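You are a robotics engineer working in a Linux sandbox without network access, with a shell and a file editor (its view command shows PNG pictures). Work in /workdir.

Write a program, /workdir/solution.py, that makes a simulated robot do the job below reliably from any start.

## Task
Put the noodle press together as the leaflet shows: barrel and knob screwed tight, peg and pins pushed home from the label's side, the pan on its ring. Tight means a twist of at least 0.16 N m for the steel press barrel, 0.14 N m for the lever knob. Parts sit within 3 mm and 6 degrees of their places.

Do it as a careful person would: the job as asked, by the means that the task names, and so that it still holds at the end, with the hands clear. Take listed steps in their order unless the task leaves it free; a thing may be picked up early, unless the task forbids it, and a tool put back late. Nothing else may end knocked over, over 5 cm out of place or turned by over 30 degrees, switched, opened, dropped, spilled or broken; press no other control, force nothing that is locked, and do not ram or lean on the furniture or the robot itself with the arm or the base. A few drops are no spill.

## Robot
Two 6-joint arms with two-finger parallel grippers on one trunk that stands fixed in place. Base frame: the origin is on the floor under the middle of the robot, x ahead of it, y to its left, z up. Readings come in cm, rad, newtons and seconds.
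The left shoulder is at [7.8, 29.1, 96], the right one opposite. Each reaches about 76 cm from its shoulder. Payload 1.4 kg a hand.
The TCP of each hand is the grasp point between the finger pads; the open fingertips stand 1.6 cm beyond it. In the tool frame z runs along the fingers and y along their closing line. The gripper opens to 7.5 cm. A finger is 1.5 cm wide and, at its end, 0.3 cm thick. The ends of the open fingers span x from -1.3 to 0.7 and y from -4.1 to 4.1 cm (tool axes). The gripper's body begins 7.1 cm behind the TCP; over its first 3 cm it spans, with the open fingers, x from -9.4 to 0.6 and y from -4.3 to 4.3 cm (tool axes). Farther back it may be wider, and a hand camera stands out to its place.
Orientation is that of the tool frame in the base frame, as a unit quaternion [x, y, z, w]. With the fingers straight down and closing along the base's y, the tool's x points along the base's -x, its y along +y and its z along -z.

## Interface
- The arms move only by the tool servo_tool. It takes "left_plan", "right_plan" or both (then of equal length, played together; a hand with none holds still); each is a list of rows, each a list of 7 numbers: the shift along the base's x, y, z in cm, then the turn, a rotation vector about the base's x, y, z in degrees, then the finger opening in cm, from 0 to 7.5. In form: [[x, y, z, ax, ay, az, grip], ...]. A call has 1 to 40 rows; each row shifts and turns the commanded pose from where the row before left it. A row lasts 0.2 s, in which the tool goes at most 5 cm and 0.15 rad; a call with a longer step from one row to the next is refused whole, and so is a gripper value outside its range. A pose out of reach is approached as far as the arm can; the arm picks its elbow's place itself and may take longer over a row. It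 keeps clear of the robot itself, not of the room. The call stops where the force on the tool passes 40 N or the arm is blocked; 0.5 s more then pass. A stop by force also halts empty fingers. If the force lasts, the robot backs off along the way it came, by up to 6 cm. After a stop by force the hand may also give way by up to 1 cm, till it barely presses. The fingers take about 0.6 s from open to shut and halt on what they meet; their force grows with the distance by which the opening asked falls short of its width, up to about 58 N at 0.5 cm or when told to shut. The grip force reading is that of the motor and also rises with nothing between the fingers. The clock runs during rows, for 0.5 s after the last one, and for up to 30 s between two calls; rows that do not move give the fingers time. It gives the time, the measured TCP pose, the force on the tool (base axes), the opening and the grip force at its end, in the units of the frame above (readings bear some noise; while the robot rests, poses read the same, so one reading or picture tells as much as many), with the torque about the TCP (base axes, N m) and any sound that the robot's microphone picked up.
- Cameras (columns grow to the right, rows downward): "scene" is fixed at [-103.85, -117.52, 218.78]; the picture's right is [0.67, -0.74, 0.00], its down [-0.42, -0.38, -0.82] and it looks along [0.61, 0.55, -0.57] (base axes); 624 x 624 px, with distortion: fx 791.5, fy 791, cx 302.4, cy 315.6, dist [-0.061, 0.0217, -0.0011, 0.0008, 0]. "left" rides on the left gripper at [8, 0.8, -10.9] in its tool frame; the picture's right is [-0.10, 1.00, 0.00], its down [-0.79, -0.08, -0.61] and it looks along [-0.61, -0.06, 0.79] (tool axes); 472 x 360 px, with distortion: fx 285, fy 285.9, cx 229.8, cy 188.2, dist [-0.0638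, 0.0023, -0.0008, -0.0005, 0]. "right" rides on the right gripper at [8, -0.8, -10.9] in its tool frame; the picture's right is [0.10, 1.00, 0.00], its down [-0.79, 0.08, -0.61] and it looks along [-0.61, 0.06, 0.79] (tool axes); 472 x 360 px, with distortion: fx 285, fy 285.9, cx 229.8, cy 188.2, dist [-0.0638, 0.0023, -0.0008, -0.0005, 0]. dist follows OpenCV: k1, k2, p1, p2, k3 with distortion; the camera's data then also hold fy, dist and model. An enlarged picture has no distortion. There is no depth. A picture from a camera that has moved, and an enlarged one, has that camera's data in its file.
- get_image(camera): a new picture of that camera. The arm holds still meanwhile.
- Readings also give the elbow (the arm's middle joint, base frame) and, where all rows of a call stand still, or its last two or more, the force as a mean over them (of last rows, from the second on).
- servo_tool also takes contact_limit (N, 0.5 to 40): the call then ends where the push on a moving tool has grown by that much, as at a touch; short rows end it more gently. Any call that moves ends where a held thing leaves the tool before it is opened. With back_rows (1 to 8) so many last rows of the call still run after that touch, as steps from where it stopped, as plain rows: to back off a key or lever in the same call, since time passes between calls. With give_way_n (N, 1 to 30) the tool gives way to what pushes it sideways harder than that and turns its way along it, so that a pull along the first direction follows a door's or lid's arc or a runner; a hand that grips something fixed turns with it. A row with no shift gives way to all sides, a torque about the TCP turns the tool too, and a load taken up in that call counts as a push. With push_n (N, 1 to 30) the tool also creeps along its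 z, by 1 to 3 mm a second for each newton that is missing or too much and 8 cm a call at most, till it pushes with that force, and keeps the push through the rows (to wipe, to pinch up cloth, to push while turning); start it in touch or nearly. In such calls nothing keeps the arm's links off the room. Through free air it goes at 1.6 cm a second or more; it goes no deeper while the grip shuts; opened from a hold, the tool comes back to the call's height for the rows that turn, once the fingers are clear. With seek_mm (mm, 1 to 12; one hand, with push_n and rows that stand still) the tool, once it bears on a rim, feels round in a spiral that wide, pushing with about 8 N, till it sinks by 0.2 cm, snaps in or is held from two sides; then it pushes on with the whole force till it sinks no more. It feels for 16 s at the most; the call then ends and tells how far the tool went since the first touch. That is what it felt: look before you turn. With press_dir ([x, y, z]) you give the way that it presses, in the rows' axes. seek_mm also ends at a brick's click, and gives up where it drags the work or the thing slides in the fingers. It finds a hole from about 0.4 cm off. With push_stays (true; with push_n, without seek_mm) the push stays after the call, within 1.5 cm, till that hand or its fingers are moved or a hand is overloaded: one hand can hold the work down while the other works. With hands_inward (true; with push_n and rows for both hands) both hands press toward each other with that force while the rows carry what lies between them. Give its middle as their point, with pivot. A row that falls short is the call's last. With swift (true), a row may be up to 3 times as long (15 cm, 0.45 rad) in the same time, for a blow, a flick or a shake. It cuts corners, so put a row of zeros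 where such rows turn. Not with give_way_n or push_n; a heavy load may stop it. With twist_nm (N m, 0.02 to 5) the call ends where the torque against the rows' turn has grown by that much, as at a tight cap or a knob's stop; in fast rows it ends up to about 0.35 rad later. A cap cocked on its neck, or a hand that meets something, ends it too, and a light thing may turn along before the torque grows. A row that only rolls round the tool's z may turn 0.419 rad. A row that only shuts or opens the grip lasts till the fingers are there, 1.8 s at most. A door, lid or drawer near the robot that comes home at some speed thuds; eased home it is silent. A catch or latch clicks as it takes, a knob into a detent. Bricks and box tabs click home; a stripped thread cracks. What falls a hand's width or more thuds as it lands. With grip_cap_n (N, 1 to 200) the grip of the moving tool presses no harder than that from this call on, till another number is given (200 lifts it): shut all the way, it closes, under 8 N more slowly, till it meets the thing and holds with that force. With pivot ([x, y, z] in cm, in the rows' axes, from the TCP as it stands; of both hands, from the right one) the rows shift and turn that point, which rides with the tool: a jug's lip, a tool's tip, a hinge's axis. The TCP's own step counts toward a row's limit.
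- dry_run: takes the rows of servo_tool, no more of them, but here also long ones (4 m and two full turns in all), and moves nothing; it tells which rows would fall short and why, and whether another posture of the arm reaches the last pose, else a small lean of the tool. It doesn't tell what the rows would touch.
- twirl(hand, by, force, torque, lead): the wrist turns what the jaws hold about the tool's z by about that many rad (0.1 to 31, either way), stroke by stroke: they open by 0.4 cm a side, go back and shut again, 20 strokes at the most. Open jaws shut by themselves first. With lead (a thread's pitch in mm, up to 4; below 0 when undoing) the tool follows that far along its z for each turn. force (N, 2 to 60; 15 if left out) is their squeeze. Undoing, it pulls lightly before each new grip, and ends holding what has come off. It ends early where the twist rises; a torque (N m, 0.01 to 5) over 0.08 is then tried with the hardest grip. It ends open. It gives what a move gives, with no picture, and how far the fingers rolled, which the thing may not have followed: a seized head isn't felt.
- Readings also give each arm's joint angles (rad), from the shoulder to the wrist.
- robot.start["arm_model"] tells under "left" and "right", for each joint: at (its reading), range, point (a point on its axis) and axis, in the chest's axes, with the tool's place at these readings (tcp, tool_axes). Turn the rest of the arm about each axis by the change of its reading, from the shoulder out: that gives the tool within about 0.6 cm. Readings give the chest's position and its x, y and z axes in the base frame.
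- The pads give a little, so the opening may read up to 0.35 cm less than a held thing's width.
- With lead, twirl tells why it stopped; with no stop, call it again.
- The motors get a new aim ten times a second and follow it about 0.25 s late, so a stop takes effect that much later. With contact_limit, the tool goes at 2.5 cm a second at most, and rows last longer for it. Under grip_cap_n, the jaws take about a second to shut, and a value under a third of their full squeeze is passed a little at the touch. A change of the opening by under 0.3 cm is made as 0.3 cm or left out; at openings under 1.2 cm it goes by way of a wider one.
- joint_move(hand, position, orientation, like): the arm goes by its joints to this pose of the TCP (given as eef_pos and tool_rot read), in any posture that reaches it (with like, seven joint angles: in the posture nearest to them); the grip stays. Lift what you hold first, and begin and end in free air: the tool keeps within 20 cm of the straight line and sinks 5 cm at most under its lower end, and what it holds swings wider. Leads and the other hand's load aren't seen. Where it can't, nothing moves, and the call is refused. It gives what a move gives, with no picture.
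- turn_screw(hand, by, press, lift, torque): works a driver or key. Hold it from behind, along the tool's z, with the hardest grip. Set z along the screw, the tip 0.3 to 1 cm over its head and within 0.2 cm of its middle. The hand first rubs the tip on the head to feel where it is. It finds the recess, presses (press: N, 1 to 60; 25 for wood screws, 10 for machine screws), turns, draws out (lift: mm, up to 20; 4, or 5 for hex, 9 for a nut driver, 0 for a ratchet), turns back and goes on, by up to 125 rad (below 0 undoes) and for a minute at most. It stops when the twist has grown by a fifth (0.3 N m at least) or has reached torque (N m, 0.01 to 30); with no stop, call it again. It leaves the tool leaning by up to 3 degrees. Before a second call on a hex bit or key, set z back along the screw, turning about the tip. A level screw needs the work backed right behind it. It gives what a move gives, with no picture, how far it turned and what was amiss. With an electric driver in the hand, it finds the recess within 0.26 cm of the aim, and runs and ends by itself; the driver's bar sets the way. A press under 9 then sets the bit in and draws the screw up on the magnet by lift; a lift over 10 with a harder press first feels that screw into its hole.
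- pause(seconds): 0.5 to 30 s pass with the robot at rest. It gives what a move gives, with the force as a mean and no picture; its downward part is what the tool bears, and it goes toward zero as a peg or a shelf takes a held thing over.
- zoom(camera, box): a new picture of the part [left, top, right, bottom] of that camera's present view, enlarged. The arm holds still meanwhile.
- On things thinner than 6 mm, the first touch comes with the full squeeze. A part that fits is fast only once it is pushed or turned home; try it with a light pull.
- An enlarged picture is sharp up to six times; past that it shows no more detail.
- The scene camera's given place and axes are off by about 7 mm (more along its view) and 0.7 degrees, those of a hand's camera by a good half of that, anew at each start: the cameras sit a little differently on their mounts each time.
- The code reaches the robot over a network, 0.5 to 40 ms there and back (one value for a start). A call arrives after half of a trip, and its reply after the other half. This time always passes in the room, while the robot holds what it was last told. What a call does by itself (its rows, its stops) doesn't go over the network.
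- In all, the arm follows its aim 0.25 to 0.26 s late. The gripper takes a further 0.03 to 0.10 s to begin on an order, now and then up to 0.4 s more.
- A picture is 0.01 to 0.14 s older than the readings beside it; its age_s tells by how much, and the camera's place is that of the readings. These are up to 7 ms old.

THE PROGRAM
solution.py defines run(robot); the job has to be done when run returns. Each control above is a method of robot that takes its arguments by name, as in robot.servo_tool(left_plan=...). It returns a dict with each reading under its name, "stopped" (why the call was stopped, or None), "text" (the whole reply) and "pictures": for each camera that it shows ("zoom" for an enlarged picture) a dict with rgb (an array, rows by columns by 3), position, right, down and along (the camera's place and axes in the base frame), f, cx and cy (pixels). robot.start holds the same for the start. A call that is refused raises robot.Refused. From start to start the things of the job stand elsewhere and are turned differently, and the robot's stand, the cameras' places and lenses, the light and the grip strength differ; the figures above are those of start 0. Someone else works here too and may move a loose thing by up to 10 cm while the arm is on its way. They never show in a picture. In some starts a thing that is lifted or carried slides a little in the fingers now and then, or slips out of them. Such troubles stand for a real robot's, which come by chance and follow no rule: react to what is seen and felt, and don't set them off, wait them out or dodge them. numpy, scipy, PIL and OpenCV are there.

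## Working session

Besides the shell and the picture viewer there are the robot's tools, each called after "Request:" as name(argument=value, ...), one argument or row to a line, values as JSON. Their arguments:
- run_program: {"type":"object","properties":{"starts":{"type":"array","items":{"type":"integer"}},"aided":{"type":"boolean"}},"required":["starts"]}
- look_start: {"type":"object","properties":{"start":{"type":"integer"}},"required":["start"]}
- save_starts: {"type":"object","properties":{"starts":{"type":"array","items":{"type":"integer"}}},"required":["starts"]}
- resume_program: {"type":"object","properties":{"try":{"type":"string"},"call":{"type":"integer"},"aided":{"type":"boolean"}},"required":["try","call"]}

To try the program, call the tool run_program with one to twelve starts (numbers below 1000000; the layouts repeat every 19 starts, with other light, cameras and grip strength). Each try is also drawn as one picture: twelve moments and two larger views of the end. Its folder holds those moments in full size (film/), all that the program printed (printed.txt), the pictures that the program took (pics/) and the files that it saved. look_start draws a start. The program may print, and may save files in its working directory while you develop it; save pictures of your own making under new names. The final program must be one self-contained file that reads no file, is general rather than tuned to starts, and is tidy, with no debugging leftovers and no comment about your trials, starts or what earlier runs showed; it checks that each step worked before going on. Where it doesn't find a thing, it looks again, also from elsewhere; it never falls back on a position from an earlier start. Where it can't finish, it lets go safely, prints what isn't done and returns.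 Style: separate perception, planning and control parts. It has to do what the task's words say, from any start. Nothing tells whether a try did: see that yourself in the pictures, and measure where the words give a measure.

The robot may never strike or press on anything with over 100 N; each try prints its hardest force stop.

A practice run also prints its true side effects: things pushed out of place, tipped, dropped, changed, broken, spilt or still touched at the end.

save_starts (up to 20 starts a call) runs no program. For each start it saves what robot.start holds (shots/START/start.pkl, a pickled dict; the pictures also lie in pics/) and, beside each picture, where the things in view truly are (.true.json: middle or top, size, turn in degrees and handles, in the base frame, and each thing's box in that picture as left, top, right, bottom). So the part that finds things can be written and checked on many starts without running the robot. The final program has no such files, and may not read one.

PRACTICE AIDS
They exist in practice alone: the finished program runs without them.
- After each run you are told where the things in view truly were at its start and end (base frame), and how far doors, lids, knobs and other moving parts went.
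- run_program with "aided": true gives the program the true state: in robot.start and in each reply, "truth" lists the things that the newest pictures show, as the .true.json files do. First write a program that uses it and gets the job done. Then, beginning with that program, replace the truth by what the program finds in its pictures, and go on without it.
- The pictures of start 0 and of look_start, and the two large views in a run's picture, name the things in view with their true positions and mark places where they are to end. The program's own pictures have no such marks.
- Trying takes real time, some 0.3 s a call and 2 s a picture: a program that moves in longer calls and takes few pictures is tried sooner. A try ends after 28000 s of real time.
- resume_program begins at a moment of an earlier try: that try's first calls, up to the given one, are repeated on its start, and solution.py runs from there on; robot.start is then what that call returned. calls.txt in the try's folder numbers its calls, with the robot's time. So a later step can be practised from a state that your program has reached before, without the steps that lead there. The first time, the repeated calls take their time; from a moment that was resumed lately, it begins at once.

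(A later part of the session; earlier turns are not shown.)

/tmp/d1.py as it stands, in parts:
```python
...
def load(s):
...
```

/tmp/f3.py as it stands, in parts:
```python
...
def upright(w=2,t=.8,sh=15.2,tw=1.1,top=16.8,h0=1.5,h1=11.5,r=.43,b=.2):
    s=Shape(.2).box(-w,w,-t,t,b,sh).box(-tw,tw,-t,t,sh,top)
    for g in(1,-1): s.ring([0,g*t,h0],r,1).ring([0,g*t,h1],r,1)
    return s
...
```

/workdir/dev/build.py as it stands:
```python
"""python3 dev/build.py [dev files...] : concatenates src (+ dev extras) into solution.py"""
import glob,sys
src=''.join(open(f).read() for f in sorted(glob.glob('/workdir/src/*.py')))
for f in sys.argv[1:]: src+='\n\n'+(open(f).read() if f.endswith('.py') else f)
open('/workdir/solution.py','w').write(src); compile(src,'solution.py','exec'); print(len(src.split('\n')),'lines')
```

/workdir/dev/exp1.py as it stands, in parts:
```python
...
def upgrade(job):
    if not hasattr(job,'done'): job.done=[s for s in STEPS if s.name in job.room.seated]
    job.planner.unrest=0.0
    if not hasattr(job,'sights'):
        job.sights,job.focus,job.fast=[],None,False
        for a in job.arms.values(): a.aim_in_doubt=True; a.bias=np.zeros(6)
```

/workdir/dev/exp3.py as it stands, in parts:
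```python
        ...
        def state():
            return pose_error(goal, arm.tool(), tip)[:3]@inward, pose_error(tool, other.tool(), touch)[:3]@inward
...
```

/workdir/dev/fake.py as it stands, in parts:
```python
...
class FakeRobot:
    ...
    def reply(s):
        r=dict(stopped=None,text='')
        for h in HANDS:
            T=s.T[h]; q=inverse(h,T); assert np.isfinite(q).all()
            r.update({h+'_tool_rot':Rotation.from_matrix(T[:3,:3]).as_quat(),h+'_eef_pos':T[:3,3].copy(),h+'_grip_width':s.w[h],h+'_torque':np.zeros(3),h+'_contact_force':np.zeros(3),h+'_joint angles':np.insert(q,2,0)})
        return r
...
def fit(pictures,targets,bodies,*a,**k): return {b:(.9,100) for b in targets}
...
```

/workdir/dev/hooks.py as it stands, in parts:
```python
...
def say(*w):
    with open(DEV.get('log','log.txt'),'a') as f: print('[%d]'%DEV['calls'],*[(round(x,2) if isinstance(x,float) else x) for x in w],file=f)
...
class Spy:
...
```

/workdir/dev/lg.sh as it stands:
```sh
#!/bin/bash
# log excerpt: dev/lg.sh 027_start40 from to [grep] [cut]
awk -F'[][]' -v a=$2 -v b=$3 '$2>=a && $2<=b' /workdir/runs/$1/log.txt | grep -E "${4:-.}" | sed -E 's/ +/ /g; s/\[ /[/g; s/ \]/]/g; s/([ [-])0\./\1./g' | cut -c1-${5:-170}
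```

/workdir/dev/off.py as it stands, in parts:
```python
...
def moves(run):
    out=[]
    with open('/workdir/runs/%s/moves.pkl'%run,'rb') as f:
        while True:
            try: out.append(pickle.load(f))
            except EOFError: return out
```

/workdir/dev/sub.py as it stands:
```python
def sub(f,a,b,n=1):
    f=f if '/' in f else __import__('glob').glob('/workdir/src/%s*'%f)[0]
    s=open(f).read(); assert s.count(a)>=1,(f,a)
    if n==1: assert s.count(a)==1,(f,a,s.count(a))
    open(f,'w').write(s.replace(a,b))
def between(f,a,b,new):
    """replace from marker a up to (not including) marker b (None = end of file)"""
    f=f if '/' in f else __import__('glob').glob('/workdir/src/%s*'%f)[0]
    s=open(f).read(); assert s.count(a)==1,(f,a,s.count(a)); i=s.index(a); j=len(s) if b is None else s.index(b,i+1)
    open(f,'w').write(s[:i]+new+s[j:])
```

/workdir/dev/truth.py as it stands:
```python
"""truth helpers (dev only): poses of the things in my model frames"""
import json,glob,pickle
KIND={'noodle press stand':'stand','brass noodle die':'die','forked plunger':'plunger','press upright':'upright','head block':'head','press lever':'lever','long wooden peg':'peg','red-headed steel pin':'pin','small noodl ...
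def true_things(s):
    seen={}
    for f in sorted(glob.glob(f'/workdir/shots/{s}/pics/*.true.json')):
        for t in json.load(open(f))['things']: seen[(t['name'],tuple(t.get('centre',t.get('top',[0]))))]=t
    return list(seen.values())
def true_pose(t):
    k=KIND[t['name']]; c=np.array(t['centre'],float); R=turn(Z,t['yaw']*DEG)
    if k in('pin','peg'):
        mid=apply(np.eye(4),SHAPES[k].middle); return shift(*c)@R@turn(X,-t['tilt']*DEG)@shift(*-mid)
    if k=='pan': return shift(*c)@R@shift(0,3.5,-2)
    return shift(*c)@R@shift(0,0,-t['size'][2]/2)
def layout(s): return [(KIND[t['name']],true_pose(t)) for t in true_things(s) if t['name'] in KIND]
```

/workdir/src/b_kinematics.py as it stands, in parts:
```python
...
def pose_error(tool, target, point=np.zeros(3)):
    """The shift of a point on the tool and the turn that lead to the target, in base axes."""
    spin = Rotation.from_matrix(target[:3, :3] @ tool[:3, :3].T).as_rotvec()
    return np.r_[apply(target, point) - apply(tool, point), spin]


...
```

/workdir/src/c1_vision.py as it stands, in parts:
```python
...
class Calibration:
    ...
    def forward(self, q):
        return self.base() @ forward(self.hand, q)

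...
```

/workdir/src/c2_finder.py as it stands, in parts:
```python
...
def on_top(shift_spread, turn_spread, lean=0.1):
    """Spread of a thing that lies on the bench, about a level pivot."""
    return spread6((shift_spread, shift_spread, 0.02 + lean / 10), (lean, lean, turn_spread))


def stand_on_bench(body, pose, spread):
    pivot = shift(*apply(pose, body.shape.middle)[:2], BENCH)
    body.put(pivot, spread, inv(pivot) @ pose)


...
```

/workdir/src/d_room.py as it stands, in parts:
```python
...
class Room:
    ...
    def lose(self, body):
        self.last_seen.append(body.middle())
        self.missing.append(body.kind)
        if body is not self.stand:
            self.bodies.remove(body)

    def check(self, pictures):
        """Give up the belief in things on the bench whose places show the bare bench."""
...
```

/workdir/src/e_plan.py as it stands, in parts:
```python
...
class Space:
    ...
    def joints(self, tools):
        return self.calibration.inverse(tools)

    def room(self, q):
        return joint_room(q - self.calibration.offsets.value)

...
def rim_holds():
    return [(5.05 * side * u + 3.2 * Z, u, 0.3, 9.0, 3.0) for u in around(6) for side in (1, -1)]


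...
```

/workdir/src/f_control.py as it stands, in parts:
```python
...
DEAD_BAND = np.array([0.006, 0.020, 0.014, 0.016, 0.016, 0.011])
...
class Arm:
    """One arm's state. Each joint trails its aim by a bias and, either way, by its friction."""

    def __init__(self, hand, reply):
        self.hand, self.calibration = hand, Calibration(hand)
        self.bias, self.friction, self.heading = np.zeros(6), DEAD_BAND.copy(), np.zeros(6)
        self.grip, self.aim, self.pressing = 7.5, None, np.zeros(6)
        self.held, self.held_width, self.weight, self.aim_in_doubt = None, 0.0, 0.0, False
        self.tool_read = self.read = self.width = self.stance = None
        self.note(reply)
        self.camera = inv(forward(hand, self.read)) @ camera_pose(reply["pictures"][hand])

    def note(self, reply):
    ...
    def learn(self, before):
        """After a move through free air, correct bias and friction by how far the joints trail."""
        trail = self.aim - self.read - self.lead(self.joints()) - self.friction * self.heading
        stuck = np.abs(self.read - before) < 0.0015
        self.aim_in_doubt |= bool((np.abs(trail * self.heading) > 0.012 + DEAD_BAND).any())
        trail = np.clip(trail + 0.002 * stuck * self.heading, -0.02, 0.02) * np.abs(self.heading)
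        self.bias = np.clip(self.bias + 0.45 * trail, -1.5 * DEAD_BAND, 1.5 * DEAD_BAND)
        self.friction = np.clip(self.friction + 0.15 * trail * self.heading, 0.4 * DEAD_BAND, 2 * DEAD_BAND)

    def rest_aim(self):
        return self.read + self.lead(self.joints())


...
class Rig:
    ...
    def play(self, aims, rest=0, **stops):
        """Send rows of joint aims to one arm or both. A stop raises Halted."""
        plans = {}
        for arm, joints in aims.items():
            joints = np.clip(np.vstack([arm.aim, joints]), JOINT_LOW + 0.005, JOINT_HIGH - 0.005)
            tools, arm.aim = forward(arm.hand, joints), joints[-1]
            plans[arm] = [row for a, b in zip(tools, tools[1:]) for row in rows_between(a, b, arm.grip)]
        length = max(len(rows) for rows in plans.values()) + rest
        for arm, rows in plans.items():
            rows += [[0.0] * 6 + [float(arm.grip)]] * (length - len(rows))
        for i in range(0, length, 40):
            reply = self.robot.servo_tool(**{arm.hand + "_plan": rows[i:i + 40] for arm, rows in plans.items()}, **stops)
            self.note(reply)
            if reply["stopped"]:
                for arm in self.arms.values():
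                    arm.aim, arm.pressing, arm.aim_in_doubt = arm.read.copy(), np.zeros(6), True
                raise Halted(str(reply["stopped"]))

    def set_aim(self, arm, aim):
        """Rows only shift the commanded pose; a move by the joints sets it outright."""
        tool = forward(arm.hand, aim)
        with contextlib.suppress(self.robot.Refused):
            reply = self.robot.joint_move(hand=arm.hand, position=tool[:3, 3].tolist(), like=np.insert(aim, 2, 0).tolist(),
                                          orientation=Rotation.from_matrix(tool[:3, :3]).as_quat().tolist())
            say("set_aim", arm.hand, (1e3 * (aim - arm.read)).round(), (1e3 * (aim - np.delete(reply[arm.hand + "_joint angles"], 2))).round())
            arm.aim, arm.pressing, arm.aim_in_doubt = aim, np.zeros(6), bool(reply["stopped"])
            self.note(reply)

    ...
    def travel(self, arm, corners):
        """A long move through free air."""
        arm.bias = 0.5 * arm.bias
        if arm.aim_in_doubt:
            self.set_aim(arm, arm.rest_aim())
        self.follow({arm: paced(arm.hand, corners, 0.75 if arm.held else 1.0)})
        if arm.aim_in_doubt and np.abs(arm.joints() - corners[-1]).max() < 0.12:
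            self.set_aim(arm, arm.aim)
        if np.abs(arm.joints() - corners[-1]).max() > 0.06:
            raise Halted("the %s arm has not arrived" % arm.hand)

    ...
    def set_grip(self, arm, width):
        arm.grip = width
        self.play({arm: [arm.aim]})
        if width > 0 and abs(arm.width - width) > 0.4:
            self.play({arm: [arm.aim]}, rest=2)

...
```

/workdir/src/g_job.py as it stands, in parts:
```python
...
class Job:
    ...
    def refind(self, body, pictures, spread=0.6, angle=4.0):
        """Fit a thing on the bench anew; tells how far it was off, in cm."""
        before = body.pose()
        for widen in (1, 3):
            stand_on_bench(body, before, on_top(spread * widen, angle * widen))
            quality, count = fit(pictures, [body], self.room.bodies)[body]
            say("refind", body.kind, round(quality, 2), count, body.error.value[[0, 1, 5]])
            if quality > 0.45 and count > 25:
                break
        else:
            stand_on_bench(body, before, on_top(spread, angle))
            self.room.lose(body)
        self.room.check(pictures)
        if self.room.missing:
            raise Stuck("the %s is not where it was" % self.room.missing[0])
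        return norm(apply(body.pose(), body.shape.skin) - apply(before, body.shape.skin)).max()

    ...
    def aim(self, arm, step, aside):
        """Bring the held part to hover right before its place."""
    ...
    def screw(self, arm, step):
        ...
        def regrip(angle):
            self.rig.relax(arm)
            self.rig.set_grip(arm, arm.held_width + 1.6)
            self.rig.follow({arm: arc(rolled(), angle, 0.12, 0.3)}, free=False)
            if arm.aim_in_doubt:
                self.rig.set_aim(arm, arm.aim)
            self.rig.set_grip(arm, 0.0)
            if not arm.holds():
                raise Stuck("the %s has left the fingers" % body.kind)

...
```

```bash
cd /workdir && grep "inserted\|TROUBLE\|CHECK\|stirred\|seen\|caught\|inspect\|Error\|SLID" runs/032_start45/log.txt | cut -c1-170 | tail -50
```

```text
[306] stirred 1.02 [0.08 0.08 1.98]
[309] inserted second upright True True short by 0.02
[316] inspect second upright 0.81 [0.03 0.02 0.05] [ 0.09 -0.24  0.11]
[316] CHECKPOINT second upright real 85 s
[347] seen 0.37 [ 0.04 -8.03  0.  ]
[389] inserted peg True True short by 0.13
[397] inspect peg 0.73 [-0.02  0.02 -0.04] [ 0.09 -0.   -0.22]
[397] CHECKPOINT peg real 221 s
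[423] inserted lever's end True True short by 0.29
[438] inserted lever True True short by 0.03
[445] inspect lever 0.8 [-0.   -0.02  0.06] [-0.37  0.09 -0.28]
[445] CHECKPOINT lever real 281 s
[481] seen 0.35 [ 0.02 -5.25  0.09]
[511] inserted pivot pin True True short by 0.02
[519] inspect pivot pin 0.87 [-0.04 -0.09 -0.01] [ 0.19 -0.   -0.43]
[519] CHECKPOINT pivot pin real 386 s
[556] seen 0.65 [ 0.01 -4.95 -0.11]
[587] inserted fork pin True True short by -0.26
[595] inspect fork pin 0.71 [-0.01  0.08  0.01] [ 0.33 -0.   -0.65]
[595] CHECKPOINT fork pin real 537 s
[654] stirred 1.29 [0.02 0.23 0.71]
[656] inserted head block True True short by 0.04
[663] inspect head block 0.64 [-0.09 -0.08 -0.05] [ 0.   -0.3   0.08]
[663] CHECKPOINT head block real 644 s
[721] caught? 0.47
[809] TROUBLE the knob has left the fingers
[818] inspect knob 0.67 [ 0.09  0.14 -0.08] [-0.05 -0.03  1.47]
[833] caught? 0.42
[841] inserted knob True True short by 0.26
[850] inspect knob 0.62 [ 0.09 -0.09 -0.1 ] [0.64 0.79 1.73]
[850] CHECKPOINT knob real 1493 s
[859] TROUBLE missed the pan
[863] TROUBLE the pan has moved
[876] TROUBLE the pan has moved
[892] TROUBLE missed the pan
[895] TROUBLE the pan has moved
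[906] TROUBLE the pan has moved
[924] TROUBLE missed the pan
[933] TROUBLE missed the pan
[943] TROUBLE missed the pan
[946] TROUBLE the pan has moved
```

```bash
cd /workdir && dev/lg.sh 032_start45 690 735 . 150 | head -42; echo ...; dev/lg.sh 032_start45 795 812 . 150 | tail -14; echo ...; dev/lg.sh 032_start45 851 893 "grip\|refind\|relay\|fetch\|pull" 150
```

```text
[696] hold knob .58 .08 [.03 .04 .01 -.01 -.02 -.] down [-. -.01 1.]
[696] measure [(0.64, 786), (0.72, 797), (0.59, 455)] stand [.05 .29 -.1 -. -. -.01] part [-.04 -.01 .07 -.01 -.01 -.] slack [-.11 .01 .17 . . -.] gui
[704] measure [(0.62, 1549), (0.65, 1586), (0.59, 891)] stand [.02 -.04 -.07 -. -. .] part [.02 . -.02 . . .] slack [-.07 .03 .19 . . -.] guides [-.01
[704] miss [-.03 -. -.] [-.44 .05 -.52] line [.04 -.03 -1.]
[705] feel -.2 0 [-.05 -.04 1.2]
[706] feel .0 0 [-.02 . 1.]
[707] feel .12 .08 [-.04 -.01 .88]
[708] feel .31 .09 [-.04 -. .69]
[709] feel .37 .23 [-.02 .14 .63]
[710] feel .41 .39 [.05 .31 .59]
[711] range -.2 3.9
[712] stroke at [-.08 -.23 .48] roll .016 F [-1.2 1.6 .2] T [-.14 .12 .06] w 3.03
[713] stroke at [-.1 -.15 .51] roll .061 F [-4.5 -.4 -.4] T [-.08 -.47 .18] w 3.03
[714] stroke at [-.11 -.1 .51] roll .098 F [-4.6 -.3 1.8] T [-.04 . .02] w 3.04
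[715] stroke at [-.21 .06 .5] roll 1.357 F [-1.8 2.8 1.9] T [-.33 .05 .17] w 3.03
[716] stroke at [-.11 -.05 .48] roll 2.624 F [3.7 -1.5 4.6] T [.05 -.13 .03] w 3.03
[717] stroke at [-.01 -.05 .42] roll 3.893 F [1.6 -3.7 4.] T [-.07 .01 .02] w 3.04
[721] caught? .47
[726] stroke at [.01 .01 .33] roll -.159 F [-3.7 1.7 1.4] T [.09 -.3 .07] w 3.09
[727] stroke at [.03 .05 .32] roll -.116 F [-4.9 -1. .4] T [.13 -.21 .08] w 3.09
[728] stroke at [.01 .02 .29] roll -.083 F [-4.9 -.6 .9] T [.1 -.07 .08] w 3.09
[729] stroke at [.16 .03 .27] roll 1.239 F [-3.6 2.2 2.3] T [. -.03 .08] w 3.09
[730] stroke at [-.04 -.16 .23] roll 2.560 F [1.7 -1.5 5.8] T [.06 -.27 .11] w 3.09
[731] stroke at [-.29 -.03 .23] roll 3.893 F [-.4 -3.9 6.2] T [-.01 -.05 .04] w 3.09
...
[796] stroke at [.13 .94 -.3] roll -.171 F [-5.1 1.3 5.5] T [. -.08 -.09] w 2.98
[797] stroke at [.2 .9 -.35] roll -.113 F [-4.6 .9 2.7] T [.02 -.27 .08] w 2.98
[798] stroke at [.29 .82 -.32] roll -.092 F [-3.5 1. 2.7] T [.05 -.56 .21] w 2.98
[799] stroke at [.67 .61 -.33] roll 1.226 F [-4.4 .5 3.] T [.16 -.02 .06] w 2.98
[800] stroke at [.16 .07 -.25] roll 2.550 F [. -4.7 8.5] T [.08 -.43 .05] w 2.98
[801] stroke at [-.84 .46 -.3] roll 3.894 F [-3.4 -6.1 8.5] T [.12 -.22 .11] w 2.96
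[809] TROUBLE the knob has left the fingers
[811] set_aim left [5. . -9. 4. -. 7.] [2. 1. -9. 7. -. 9.]
...
```

```bash
cd /workdir && grep "stroke at" runs/032_start45/log.txt | awk 'NR%3==0' | cut -c1-125; sed -n '/CHECKPOINT knob/,$p' runs/032_start45/log.txt | grep "grip\|refind\|relay\|fetch\|pull\|found" | cut -c1-150 | head -24; ls runs/032_start45/fit_08[5-9]*
```

```text
[714] stroke at [-0.11 -0.1   0.51] roll 0.098 F [-4.6 -0.3  1.8] T [-0.04  0.    0.02] w 3.04
[717] stroke at [-0.01 -0.05  0.42] roll 3.893 F [ 1.6 -3.7  4. ] T [-0.07  0.01  0.02] w 3.04
[728] stroke at [0.01 0.02 0.29] roll -0.083 F [-4.9 -0.6  0.9] T [ 0.1  -0.07  0.08] w 3.09
[731] stroke at [-0.29 -0.03  0.23] roll 3.893 F [-0.4 -3.9  6.2] T [-0.01 -0.05  0.04] w 3.09
[738] stroke at [0.06 0.14 0.23] roll -0.077 F [-3.9  0.5  1.4] T [ 0.08 -0.16  0.1 ] w 3.09
[741] stroke at [-0.25  0.04  0.14] roll 3.892 F [-1.9 -3.5  4.8] T [ 0.   -0.07  0.08] w 3.09
[748] stroke at [0.09 0.24 0.16] roll -0.067 F [-3.6  1.1  1.5] T [ 0.12 -0.15  0.06] w 3.09
[751] stroke at [-0.23  0.12  0.09] roll 3.896 F [-1.5 -5.2  6.3] T [ 0.04 -0.16  0.06] w 3.09
[758] stroke at [0.19 0.28 0.11] roll -0.066 F [-5.4  2.2  3.4] T [ 0.11 -0.18  0.07] w 3.04
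[761] stroke at [-0.42  0.07  0.05] roll 3.895 F [-1.8 -4.4  6.5] T [-0.02 -0.12  0.05] w 3.04
[768] stroke at [ 0.16  0.42 -0.05] roll -0.075 F [-3.7  0.7  3.5] T [-0.02 -0.3   0.1 ] w 3.04
[771] stroke at [-0.44  0.08 -0.05] roll 3.894 F [-2.2 -5.2  7.7] T [ 0.04 -0.21  0.07] w 3.04
[778] stroke at [ 0.11  0.52 -0.21] roll -0.089 F [-4.1  1.4  4.5] T [-0.03 -0.25 -0.03] w 3.04
[781] stroke at [-0.42  0.23 -0.22] roll 3.904 F [-0.7 -4.6  8. ] T [ 0.08 -0.08  0.02] w 3.04
[788] stroke at [ 0.18  0.76 -0.32] roll -0.076 F [-3.4  0.5  3.3] T [-0.04 -0.34  0.2 ] w 3.01
[791] stroke at [-0.74  0.35 -0.3 ] roll 3.896 F [-3.5 -5.5  8.2] T [ 0.11 -0.17  0.09] w 2.99
[798] stroke at [ 0.29  0.82 -0.32] roll -0.092 F [-3.5  1.   2.7] T [ 0.05 -0.56  0.21] w 2.98
[801] stroke at [-0.84  0.46 -0.3 ] roll 3.894 F [-3.4 -6.1  8.5] T [ 0.12 -0.22  0.11] w 2.96
[827] stroke at [ 0.05  0.06 -0.1 ] roll 0.092 F [-3.4  1.8 -1.8] T [0.01 0.08 0.07] w 3.08
[840] stroke at [-0.08  0.07  0.25] roll 0.743 F [-3.5  3.3 -0.8] T [ 0.09 -0.05  0.36] w 3.08
[850] relay pan left [43.55 64.69 -2.11] 6.98 0.0
[853] refind pan 0.52 250 [ 0.7   0.24 -0.05]
[857] grip pan left 0.7 [-0.22  0.13 -0.13  0.02  0.01  0.02]
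[860] relay pan left [43.52 61.63 -2.13] 6.23 0.35
[863] refind pan 0.5 296 [-0.36 -1.44 -0.08]
[874] found [('barrel', array([38.25, 23.46, -2.79]), np.float64(1.0)), ('pan', array([69.04, 55.02, -3.08]), np.float64(1.0))]
[874] relay pan left [41.46 51.94 -2.38] 6.86 0.0
[876] refind pan 0.47 292 [1.18 0.06 0.15]
[885] found [('barrel', array([38.25, 23.46, -2.79]), np.float64(1.0)), ('pan', array([68.98, 55.  , -3.07]), np.float64(1.0))]
[885] relay pan left [44.95 61.53 -2.16] 7.04 0.0
[887] refind pan 0.46 249 [0.34 0.5  0.03]
[890] grip pan left 0.65 [-0.35  0.   -0.54 -0.    0.01  0.  ]
[893] relay pan left [44.87 53.91 -2.2 ] 6.78 0.0
[895] refind pan 0.49 305 [-0.39  0.12  0.13]
[904] found [('barrel', array([38.25, 23.46, -2.79]), np.float64(1.0)), ('pan', array([68.67, 55.24, -2.99]), np.float64(1.0))]
[904] relay pan left [45.21 64.99 -2.01] 6.44 0.0
[906] refind pan 0.57 304 [0.16 0.34 0.14]
[915] found [('barrel', array([38.25, 23.46, -2.79]), np.float64(1.0)), ('pan', array([68.56, 55.26, -2.99]), np.float64(1.0))]
[915] relay pan left [47.47 50.45 -2.37] 7.41 0.0
[917] refind pan 0.6 291 [ 0.04 -0.07  0.12]
[922] grip pan left 0.66 [ 0.02 -0.14 -0.14  0.   -0.   -0.01]
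[925] relay pan left [49.26 52.27 -2.25] 7.26 0.0
[927] refind pan 0.61 319 [-0.07 -0.19 -0.06]
[931] grip pan left 0.65 [-0.28 -0.25 -0.61 -0.02  0.01  0.01]
runs/032_start45/fit_0850_knob.jpg
runs/032_start45/fit_0853_pan.jpg
runs/032_start45/fit_0863_pan.jpg
runs/032_start45/fit_0876_pan.jpg
runs/032_start45/fit_0887_pan.jpg
runs/032_start45/fit_0895_pan.jpg
```

```bash
cd /workdir && python3 - <<'E'
import cv2,numpy as np
ims=[cv2.imread('runs/032_start45/fit_%04d_pan.jpg'%n)[60:300,70:400] for n in (853,863,876,887)]
cv2.imwrite('/tmp/v.png',cv2.resize(np.vstack([np.hstack(ims[:2]),np.hstack(ims[2:])]),None,fx=1.6,fy=1.6,interpolation=cv2.INTER_CUBIC))
E
cat > dev/exp6.py <<'E'
def run(robot):
    try: run2(robot)
    except Exception: say(traceback.format_exc())
def run2(robot):
    robot=Spy(robot); job=Job(robot); rig=job.rig; L,R=job.arms.values()
    M=[]
    with open('/workdir/runs/032_start45/moves.pkl','rb') as f:
        while True:
            try: M.append(pickle.load(f))
            except EOFError: break
    M=[m for m in M if 732<=m['call']<=741 and m['hand']=='left']
    def probe(arm,name):
        out=[]; a=arm.aim.copy()
        for s in (1,-1):
            rig.play({arm:np.vstack([np.linspace(arm.aim,a-s*0.06,3),np.linspace(a-s*0.06,a,4)])},rest=1); out.append(arm.read.copy())
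        say(name,arm.hand,'offset',pose_error(forward(arm.hand,a),forward(arm.hand,np.mean(out,0))),'mrad',(1e3*(np.mean(out,0)-a)).round())
    rig.play({L:np.linspace(L.aim,M[0]['aim0'],30)}); probe(L,'start')
    for grip in (0,1):
        for k in range(4):
            for m in M:
                if 'set_grip' in m['who'][-1]:
                    if grip: rig.set_grip(L,4.8 if m['width']>4 else 3.0)
                else: rig.play({L:m['aims']},rest=1)
        probe(L,'after grip=%d'%grip)
    say([(m['who'][-1],len(m['aims'])) for m in M], M[0]['aim0'])
E
python3 dev/build.py dev/hooks.py dev/exp6.py
```

```text
2927 lines
```

View /tmp/v.png

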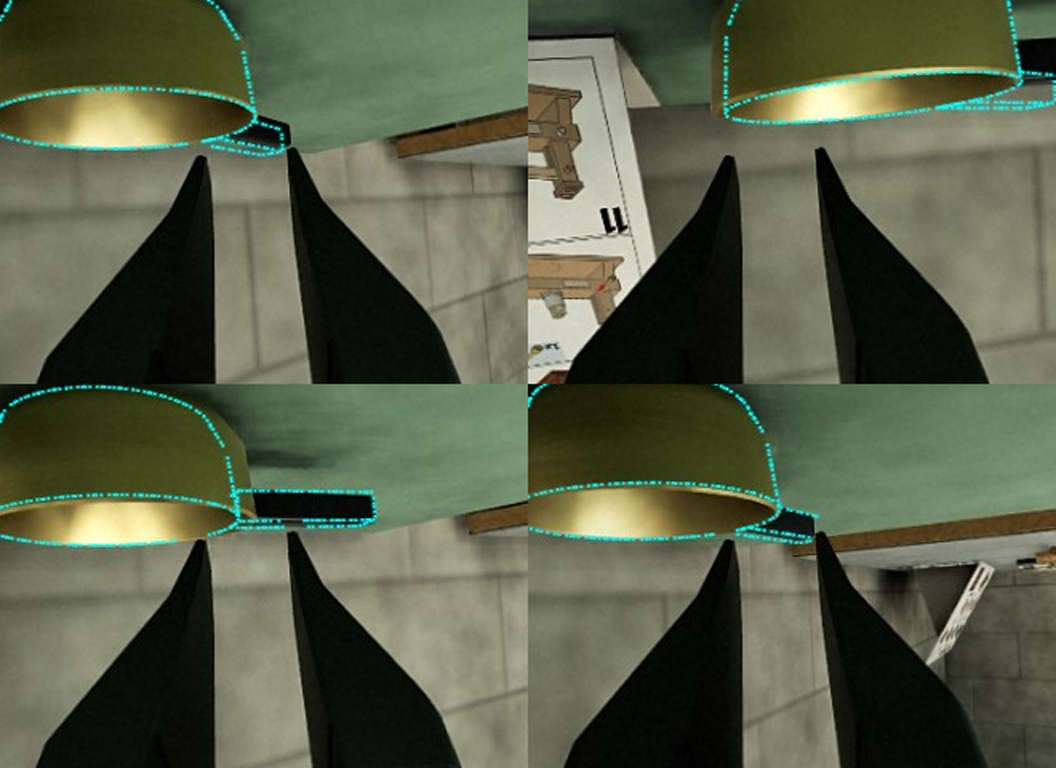

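Request:
run_program(
  starts=[45],
)

```text
start 45: the program ran to its end; ended at 270 s after 79 calls; force stops 0; side effects: none; picture: runs/033_start45/film.png
truly, at the start (base frame, cm): noodle press stand middle [54.3, 26.0, 83.9], turned -91.0 degrees; brass noodle die middle [48.4, 45.5, 75.2], turned -9.0 degrees; forked plunger middle [38.1, 58.0, 79.0], turned 164.0 degrees; press upright middle [67.1, -22.0, 82.5], turned 57.0 degrees; press upright middle [29.6, -11.0, 82.5], turned 147.0 degrees; head block middle [73.2, -7.9, 74.9], turned -122.0 degrees; press lever middle [34.8, 23.2, 75.3], turned -128.0 degrees; long wooden peg middle [34.6, 6.2, 75.6], turned -76.0 degrees; red-headed steel pin middle [40.8, -24.2, 74.6], turned -149.0 degrees; red-headed steel pin middle [25.4, 5.2, 74.6], turned 16.0 degrees; small noodle pan middle [71.0, 60.3, 76.0], turned 163.0 degrees; steel press barrel middle [39.7, 42.1, 76.5], turned 150.0 degrees; lever knob middle [40.4, -16.3, 75.7], turned -119.0 degrees; pin rest middle [34.9, 1.1, 75.0], turned -76.0 degrees; slotted block middle [52.0, -2.0, 75.3], turned -90.0 degrees
truly, at the end (base frame, cm): noodle press stand middle [54.3, 26.0, 83.9], turned -91.0 degrees; brass noodle die middle [48.4, 45.5, 75.2], turned -9.0 degrees; forked plunger middle [38.1, 58.0, 79.0], turned 164.0 degrees; press upright middle [67.1, -22.0, 82.5], turned 57.0 degrees; press upright middle [29.6, -11.0, 82.5], turned 147.0 degrees; head block middle [73.2, -7.9, 74.9], turned -122.0 degrees; press lever middle [34.8, 23.2, 75.3], turned -128.0 degrees; long wooden peg middle [34.6, 6.2, 75.6], turned -76.0 degrees; red-headed steel pin middle [40.8, -24.2, 74.6], turned -149.0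 degrees; red-headed steel pin middle [25.4, 5.2, 74.6], turned 16.0 degrees; small noodle pan middle [71.0, 60.3, 76.0], turned 163.0 degrees; steel press barrel middle [39.7, 42.1, 76.5], turned 150.0 degrees; lever knob middle [40.4, -16.3, 75.7], turned -119.0 degrees; pin rest middle [34.9, 1.1, 75.0], turned -76.0 degrees; slotted block middle [52.0, -2.0, 75.3], turned -90.0 degrees
```

```bash
cd /workdir && cut -c1-300 runs/033_start45/log.txt
```

```text
[3] start left offset [-0.04 -0.04 -0.05  0.    0.    0.  ] mrad [ 3.  3. -1.  1.  1.  4.]
[37] after grip=0 left offset [ 0.08  0.48 -0.34  0.01 -0.    0.  ] mrad [-16.  -5.  18. -11.   5. -11.]
[79] after grip=1 left offset [ 0.32  0.87 -0.46  0.01 -0.01  0.01] mrad [-33.  -8.  26. -20.   9. -23.]
[79] [('relax', 2), ('set_grip', 1), ('follow', 36), ('set_grip', 1), ('press', 1), ('press', 1), ('press', 1), ('press', 27), ('press', 27), ('press', 27)] [ 0.64 -0.17  2.04  1.3   1.59 -1.82]
```

```bash
cd /workdir
python3 - <<'E'
exec(open('dev/sub.py').read())
sub('f_','self.weight, self.aim_in_doubt = None, 0.0, 0.0, False','self.weight, self.doubt = None, 0.0, 0.0, 0.0')
sub('f_','''    """One arm's state. Each joint trails its aim by a bias and, either way, by its friction."""
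''','''    """One arm's state. Each joint trails its aim by a bias and, either way, by its friction.

    The doubt that the robot's commanded pose still matches the aim grows with each move."""
''')
sub('f_','self.aim_in_doubt |= bool((np.abs(trail * self.heading) > 0.012 + DEAD_BAND).any())','self.doubt += 2.0 * (np.abs(trail * self.heading) > 0.012 + DEAD_BAND).any()')
sub('f_','arm.aim, arm.pressing, arm.aim_in_doubt = arm.read.copy(), np.zeros(6), True','arm.aim, arm.pressing, arm.doubt = arm.read.copy(), np.zeros(6), 2.0')
sub('f_','''            tools, arm.aim = forward(arm.hand, joints), joints[-1]
''','''            tools, arm.aim = forward(arm.hand, joints), joints[-1]
            arm.doubt += np.abs(np.diff(joints, axis=0)).max(1).sum() / 6
''')
sub('f_','arm.aim, arm.pressing, arm.aim_in_doubt = aim, np.zeros(6), bool(reply["stopped"])','arm.aim, arm.pressing, arm.doubt = aim, np.zeros(6), 2.0 * bool(reply["stopped"])')
sub('f_','''        if arm.aim_in_doubt:
            self.set_aim(arm, arm.rest_aim())''','''        if arm.doubt >= 2:
            self.set_aim(arm, arm.rest_aim())''')
sub('f_','if arm.aim_in_doubt and np.abs','if arm.doubt >= 1 and np.abs')
sub('g_','''            if arm.aim_in_doubt:
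                self.rig.set_aim(arm, arm.aim)
''','''            self.rig.set_aim(arm, arm.aim)
''')
sub('dev/exp1.py',"""        for a in job.arms.values(): a.aim_in_doubt=True; a.bias=np.zeros(6)
""","""    for a in job.arms.values():
        if not hasattr(a,'doubt'): a.doubt=2.0; a.bias=np.zeros(6)
""")
sub('e_','(5.05 * side * u + 3.2 * Z, u, 0.3, 9.0, 3.0)','(4.95 * side * u + 3.2 * Z, u, 0.6, 9.0, 3.0)')
between('g_','''        before = body.pose()
        for widen in (1, 3):''','''        self.room.check(pictures)
        if self.room.missing:''','''        before, fits = body.pose(), []
        for widen in (1, 2.5, 4):
            stand_on_bench(body, before, on_top(spread * widen, angle * widen, lean=0.5))
            quality, count = fit(pictures, [body], self.room.bodies)[body]
            say("refind", body.kind, round(quality, 2), count, body.error.value[[0, 1, 2, 5]])
            fits.append((quality * (count > 25) - 0.025 * (widen - 1), body.pose()))
            if fits[-1][0] > 0.6:
                break
        quality, pose = max(fits, key=lambda f: f[0])
        stand_on_bench(body, pose if quality > 0.45 else before, on_top(spread, angle))
        if quality <= 0.45:
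            self.room.lose(body)
''')
E
grep -n "def rest_poses" -A42 src/c2_finder.py; grep -n "def hand_balls" -B12 -A10 src/b_kinematics.py; cat dev/fake.py
```

```text
29:def rest_poses(kind):
30-    """The poses in which a thing lies on a top at z = 0."""
31-    poses = []
32-    for down in np.array(DOWNS.get(kind, [-Z]), float):
33-        axis = np.cross(down, -Z)
34-        pose = turn(axis / norm(axis) if norm(axis) else X, np.arccos(-down[2] / norm(down)))
35-        lowest = apply(pose, np.vstack(SHAPES[kind].hulls))[:, 2].min()
36-        poses.append(shift(0, 0, -lowest * (down[2] > -1 or down[1] != 0)) @ pose)
37-    return poses
38-
39-
40-def on_top(shift_spread, turn_spread, lean=0.1):
41-    """Spread of a thing that lies on the bench, about a level pivot."""
42-    return spread6((shift_spread, shift_spread, 0.02 + lean / 10), (lean, lean, turn_spread))
43-
44-
45-def stand_on_bench(body, pose, spread):
46-    pivot = shift(*apply(pose, body.shape.middle)[:2], BENCH)
47-    body.put(pivot, spread, inv(pivot) @ pose)
48-
49-
50-def colour_agreement(picture, body, others):
51-    """The shares of a body's visible silhouette that have its paint and the bench's, and its pixels."""
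52-    mask = picture.silhouette(body.shape, picture.view_of(body))
53-    if mask.any():
54-        eye = picture.pose()[:3, 3]
55-        mask &= picture.open_view([b for b in others if b is not body and
56-                                   norm(b.middle() - eye) - b.shape.radius < norm(body.middle() - eye)], 0)
57-    paints, count = picture.paints(), mask.sum()
58-    own = sum(paints[p][mask].sum() for p in set(PAINTS.get(body.kind, ["yellow"])))
59-    bare = np.maximum(paints["green"][mask] - 2.0 * paints["steel"][mask], 0).sum()
60-    return own / 255 / max(count, 1), bare / 255 / max(count, 1), count
61-
62-
63-class Finder:
64-    """Searches a set of pictures for things that the known bodies do not account for."""
65-
66-    def __init__(self, pictures, known, allowed=True):
67-        self.pictures, self.known, self.allowed = pictures, list(known), allowed
68-        self.open = [p.open_view(known) for p in pictures]
69-        for picture, mask in zip(pictures, self.open):
70-            v, u = np.indices(mask.shape)
71-            rays = np.dstack([(np.dstack([u, v]) - picture.centre) / picture.focal, np.ones(mask.shape)])
100-
101-
102-FINGER_BALLS = np.array([(x, r, z, r) for z, r, xs in [
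103-    (1.42, 0.18, (-0.7, 0, 0.57)), (0.75, 0.27, (-1.35, -0.45, 0.48)), (0.0, 0.4, (-1.95, -0.8, 0.35)),
104-    (-1.0, 0.6, (-2.7, -1.3, 0.15)), (-2.2, 0.83, (-3.6, -1.9, -0.1)), (-3.5, 1.15, (-4.5, -2.5, -0.4)),
105-    (-5.2, 1.45, (-8.0, -5.5, -3.0, -0.7))] for x in xs])
106-HAND_BALLS = np.array(
107-    [(x, y, -7.0, 1.5) for x in (-8.0, -4.4, -0.8) for y in (-3.8, -1.3, 1.3, 3.8)]
108-    + [(-4.4, 0, z, 3.1) for z in (-10, -13.5, -17)] + [(-8.2, 0, -9.5, 2.0)]
109-    + [(x, 0, -11.6, 1.0) for x in (0.5, 3, 5.5)] + [(8.7, 0, -11.6, 2.2)])
110-
111-
112:def hand_balls(width):
113-    """Balls (x, y, z, radius) that cover the gripper and its camera, in the tool frame."""
114-    finger = FINGER_BALLS + (0, width / 2, 0, 0)
115-    return np.vstack([finger, finger * (1, -1, 1, 1), HAND_BALLS])
116-
117-
118-def arm_balls(hand, q, riding):
119-    """Centres and radii of balls that cover the arm, after those that ride on the tool."""
120-    tool, at = linkage(hand, q)
121-    crank = at["elbow"] + ELBOW_OFFSET * at["elbow_back"]
122-    links = [(at["wrist"] - d * at["sway_axis"], 3.7) for d in (5.5, 8.5)] + [(at["hinge"], 4.8)]
"""offline stand-in for the robot: ideal motion, no pictures; perception is patched out"""
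class FakeRobot:
    Refused=RuntimeError
    def __init__(s,start):
        s.start=start; s.T={h:frame(Rotation.from_quat(start[h+'_tool_rot']).as_matrix(),start[h+'_eef_pos']) for h in HANDS}; s.w={h:7.5 for h in HANDS}; s.time=0; s.hold={}; s.calls=0; s.pics=0
    def reply(s):
        r=dict(stopped=None,text='')
        for h in HANDS:
            T=s.T[h]; q=inverse(h,T); assert np.isfinite(q).all()
            r.update({h+'_tool_rot':Rotation.from_matrix(T[:3,:3]).as_quat(),h+'_eef_pos':T[:3,3].copy(),h+'_grip_width':s.w[h],h+'_torque':np.zeros(3),h+'_contact_force':np.zeros(3),h+'_joint angles':np.insert(q,2,0)})
        return r
    def servo_tool(s,**k):
        s.calls+=1
        for h in HANDS:
            rows=k.get(h+'_plan',[]); assert len(rows)<=40
            for r in rows:
                assert norm(np.array(r[:3]))<=5 and norm(np.array(r[3:6]))*DEG<=.15 and 0<=r[6]<=7.5,r
                T=s.T[h]; s.T[h]=frame(cv2.Rodrigues(np.array(r[3:6])*DEG)[0]@T[:3,:3],T[:3,3]+r[:3]); s.w[h]=max(r[6],s.hold.get(h,0))
        s.time+=.5+.2*max(len(k.get(h+'_plan',[])) for h in HANDS)
        return s.reply()
def fake_job(s,start=None):
    global DEAD_BAND,WEIGHTS
    DEAD_BAND=np.full(6,1e-6); WEIGHTS={}
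    robot=FakeRobot(pickle.load(open(f'/workdir/shots/{s}/start.pkl','rb'))); job=Job(robot); truth_room(job,true_things(s),0)
    def pic(*a,**k): robot.pics+=1
    job.rig.picture=pic; grip=job.close_on; let=job.let_go
    def g(t): robot.hold[t.arm.hand]=t.width; grip(t)
    def l(arm,*a,**k): let(arm,*a,**k); robot.hold[arm.hand]=0
    job.close_on=g; job.let_go=l
    return robot,job
def fit(pictures,targets,bodies,*a,**k): return {b:(.9,100) for b in targets}
Arm.learn=lambda s,b:None
Arm.yield_to=lambda s,*a,**k:np.zeros(6)
```

```bash
cd /workdir && sed -n 7,27p src/c2_finder.py; grep -n "def find" -A32 src/c2_finder.py; grep -n "class Shape" -A62 src/a_geometry.py | cut -d- -f2- | grep -v '^$'
```

```text
CELL, CORNER, CELLS = 0.5, np.array([12.0, -64.0]), np.array([176, 312])
PAINTS = {"stand": ["brown"], "upright": ["brown"], "head": ["red"], "knob": ["red"], "barrel": ["steel"],
          "leaflet": ["grey"], "pin": ["red", "steel"], "pan": ["yellow", "steel"]}

# The directions in a part that can point down when it lies still, the usual one first.
DOWNS = {
    "die": [-Z, Z, Y],
    "barrel": [-Z, Z, (1, 0, 0.055)],
    "plunger": [-Z, X, Y, X + Y, X - Y, Z],
    "upright": [-Z, Y, X],
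    "lever": [-Z, Y, -Y, (0.1, 0, 1), (-0.01, 0, 1)],
    "head": [-Z, X, Y],
    "knob": [-Z, X, (1, 0, -0.39), Z],
    "pan": [-Z, Z],
    "pin": [(0, 0.079, -1), -Y],
    "peg": [(0, 0.05, -1), -Y],
}
GROOVES = [turn(Z, angle) @ shift(x, -2.5, 1.6) for x in (-5, 0, 5) for angle in (0, np.pi)]
PERIODS = {"die": 60, "barrel": 1, "knob": 1, "plunger": 180, "upright": 180, "head": 180, "rest": 180, "block": 180,
           "stand": 180}

150:    def find(self, kind, rests, count=4, lean=0.1):
151-        """The best-fitting body of a kind, or None, and how well it fits."""
152-        candidates = [(colour + 0.6 * (rest is rests[0]), pose) for rest in rests
153-                      for colour, pose in self.candidates(kind, rest, count if rest is rests[0] else 2)]
154-        if kind in ("pin", "peg"):
155-            candidates += [(1.2, b.pose() @ groove) for b in self.known if b.kind == "rest" for groove in GROOVES]
156-        if kind == "die":
157-            candidates = [(colour, pose @ turn(Z, a * DEG)) for colour, pose in candidates for a in (0, 20, 40)]
158-        if kind == "stand":
159-            candidates = [(colour, pose @ end) for colour, pose in candidates for end in turns(Z, 2)]
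160-        best, best_score = None, 0.0
161-        for colour, pose in candidates:
162-            body = Body(kind, np.eye(4), np.ones(6))
163-            angle = 10 if kind == "die" else np.clip(40 / body.shape.radius, 3, 8)
164-            stand_on_bench(body, pose, on_top(0.5 + body.shape.radius / 25, angle, lean))
165-            pictures = self.best_pictures(body, 5)
166-            quality, edges = fit(pictures, [body], self.known)[body]
167-            shares = np.array([colour_agreement(p, body, self.known) for p in pictures]).reshape(-1, 3)
168-            paint, green = shares[:, 2] @ shares[:, :2] / max(shares[:, 2].sum(), 1)
169-            score = quality + 0.4 * (paint - green) + 0.2 * colour
170-            if quality > 0.4 and edges > 30 and paint > 0.3 and score > best_score:
171-                best, best_score = body, score
172-        return best, best_score
173-
174-
175-HELD_SPREAD = spread6((0.3, 0.06, 0.35), (0.8, 3.5, 0.8))
176-
177-
178-def fit_held(pictures, body, bodies):
179-    """Fit a part in the fingers, which may have slid down or drooped; gives the fit's quality."""
180-    body.loosen(HELD_SPREAD)
181-    tool, held = body.carrier.tool(), body.pivot @ body.rest
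182-    down = -tool[2, :3] * (1, 0, 1)
93:class Shape:
    """A thing as the edges that a camera can see and the convex solids that it fills."""
    STEP = 0.08
    def __init__(self):
        self.points, self.tangents = np.zeros((0, 3)), np.zeros((0, 3))
        self.cones, self.hulls, self.planes = [], [], []
        self.skin = np.zeros((0, 3))
        self.middle, self.radius = np.zeros(3), 0.0
    def _sample(self, a, b):
        length = norm(b - a)
        n = max(1, int(length / self.STEP) - 1)
        return a + np.outer((np.arange(n) + 1) / (n + 1), b - a), np.tile((b - a) / length, (n, 1))
    def _add(self, points, tangents):
        self.points = np.vstack([self.points, points])
        self.tangents = np.vstack([self.tangents, tangents])
        return self
    def line(self, *corners):
        for a, b in zip(corners, corners[1:]):
            self._add(*self._sample(np.array(a, float), np.array(b, float)))
        return self
    def loop(self, corners):
        return self.line(*corners, corners[0])
    def ring(self, centre, radius, axis=2):
        a = np.linspace(0, 2 * np.pi, int(2 * np.pi * radius / self.STEP), endpoint=False)[:, None]
        u, v = np.eye(3)[(axis + 1) % 3], np.eye(3)[(axis + 2) % 3]
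        return self._add(centre + radius * (np.cos(a) * u + np.sin(a) * v), np.cos(a) * v - np.sin(a) * u)
    def solid(self, corners):
        corners = np.array(corners, float)
        hull = ConvexHull(corners)
        self.hulls.append(corners[hull.vertices])
        self.planes.append(np.unique(np.round(hull.equations, 4), axis=0))
        skin = [self.skin, self.hulls[-1]]
        for a, b in corners[hull.simplices[:, :2]]:
            skin.append(np.linspace(a, b, 2 + int(norm(b - a) / 1.2)))
        skin = np.vstack(skin)
        self.skin = skin[np.sort(np.unique(np.floor(skin / 0.9 + 0.5), axis=0, return_index=True)[1])]
        every = np.vstack(self.hulls)
        self.middle = (every.min(0) + every.max(0)) / 2
        self.radius = norm(every - self.middle).max()
        return self
    def prism(self, outline, low, high, axis=2, solid=True, edges=True):
        a, b = (np.insert(np.array(outline, float), axis, h, 1) for h in (low, high))
        if edges:
            self.loop(a).loop(b)
            for pair in zip(a, b):
                self.line(*pair)
        return self.solid(np.vstack([a, b])) if solid else self
    def box(self, x0, x1, y0, y1, z0, z1, **options):
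        return self.prism(oblong(x0, x1, y0, y1), z0, z1, **options)
    def lathe(self, profile, rings, axis=2, at=(0, 0, 0)):
        """A round solid from (radius, height) pairs; rings names the pairs that show as edges."""
        at, e = np.array(at, float), np.eye(3)
```

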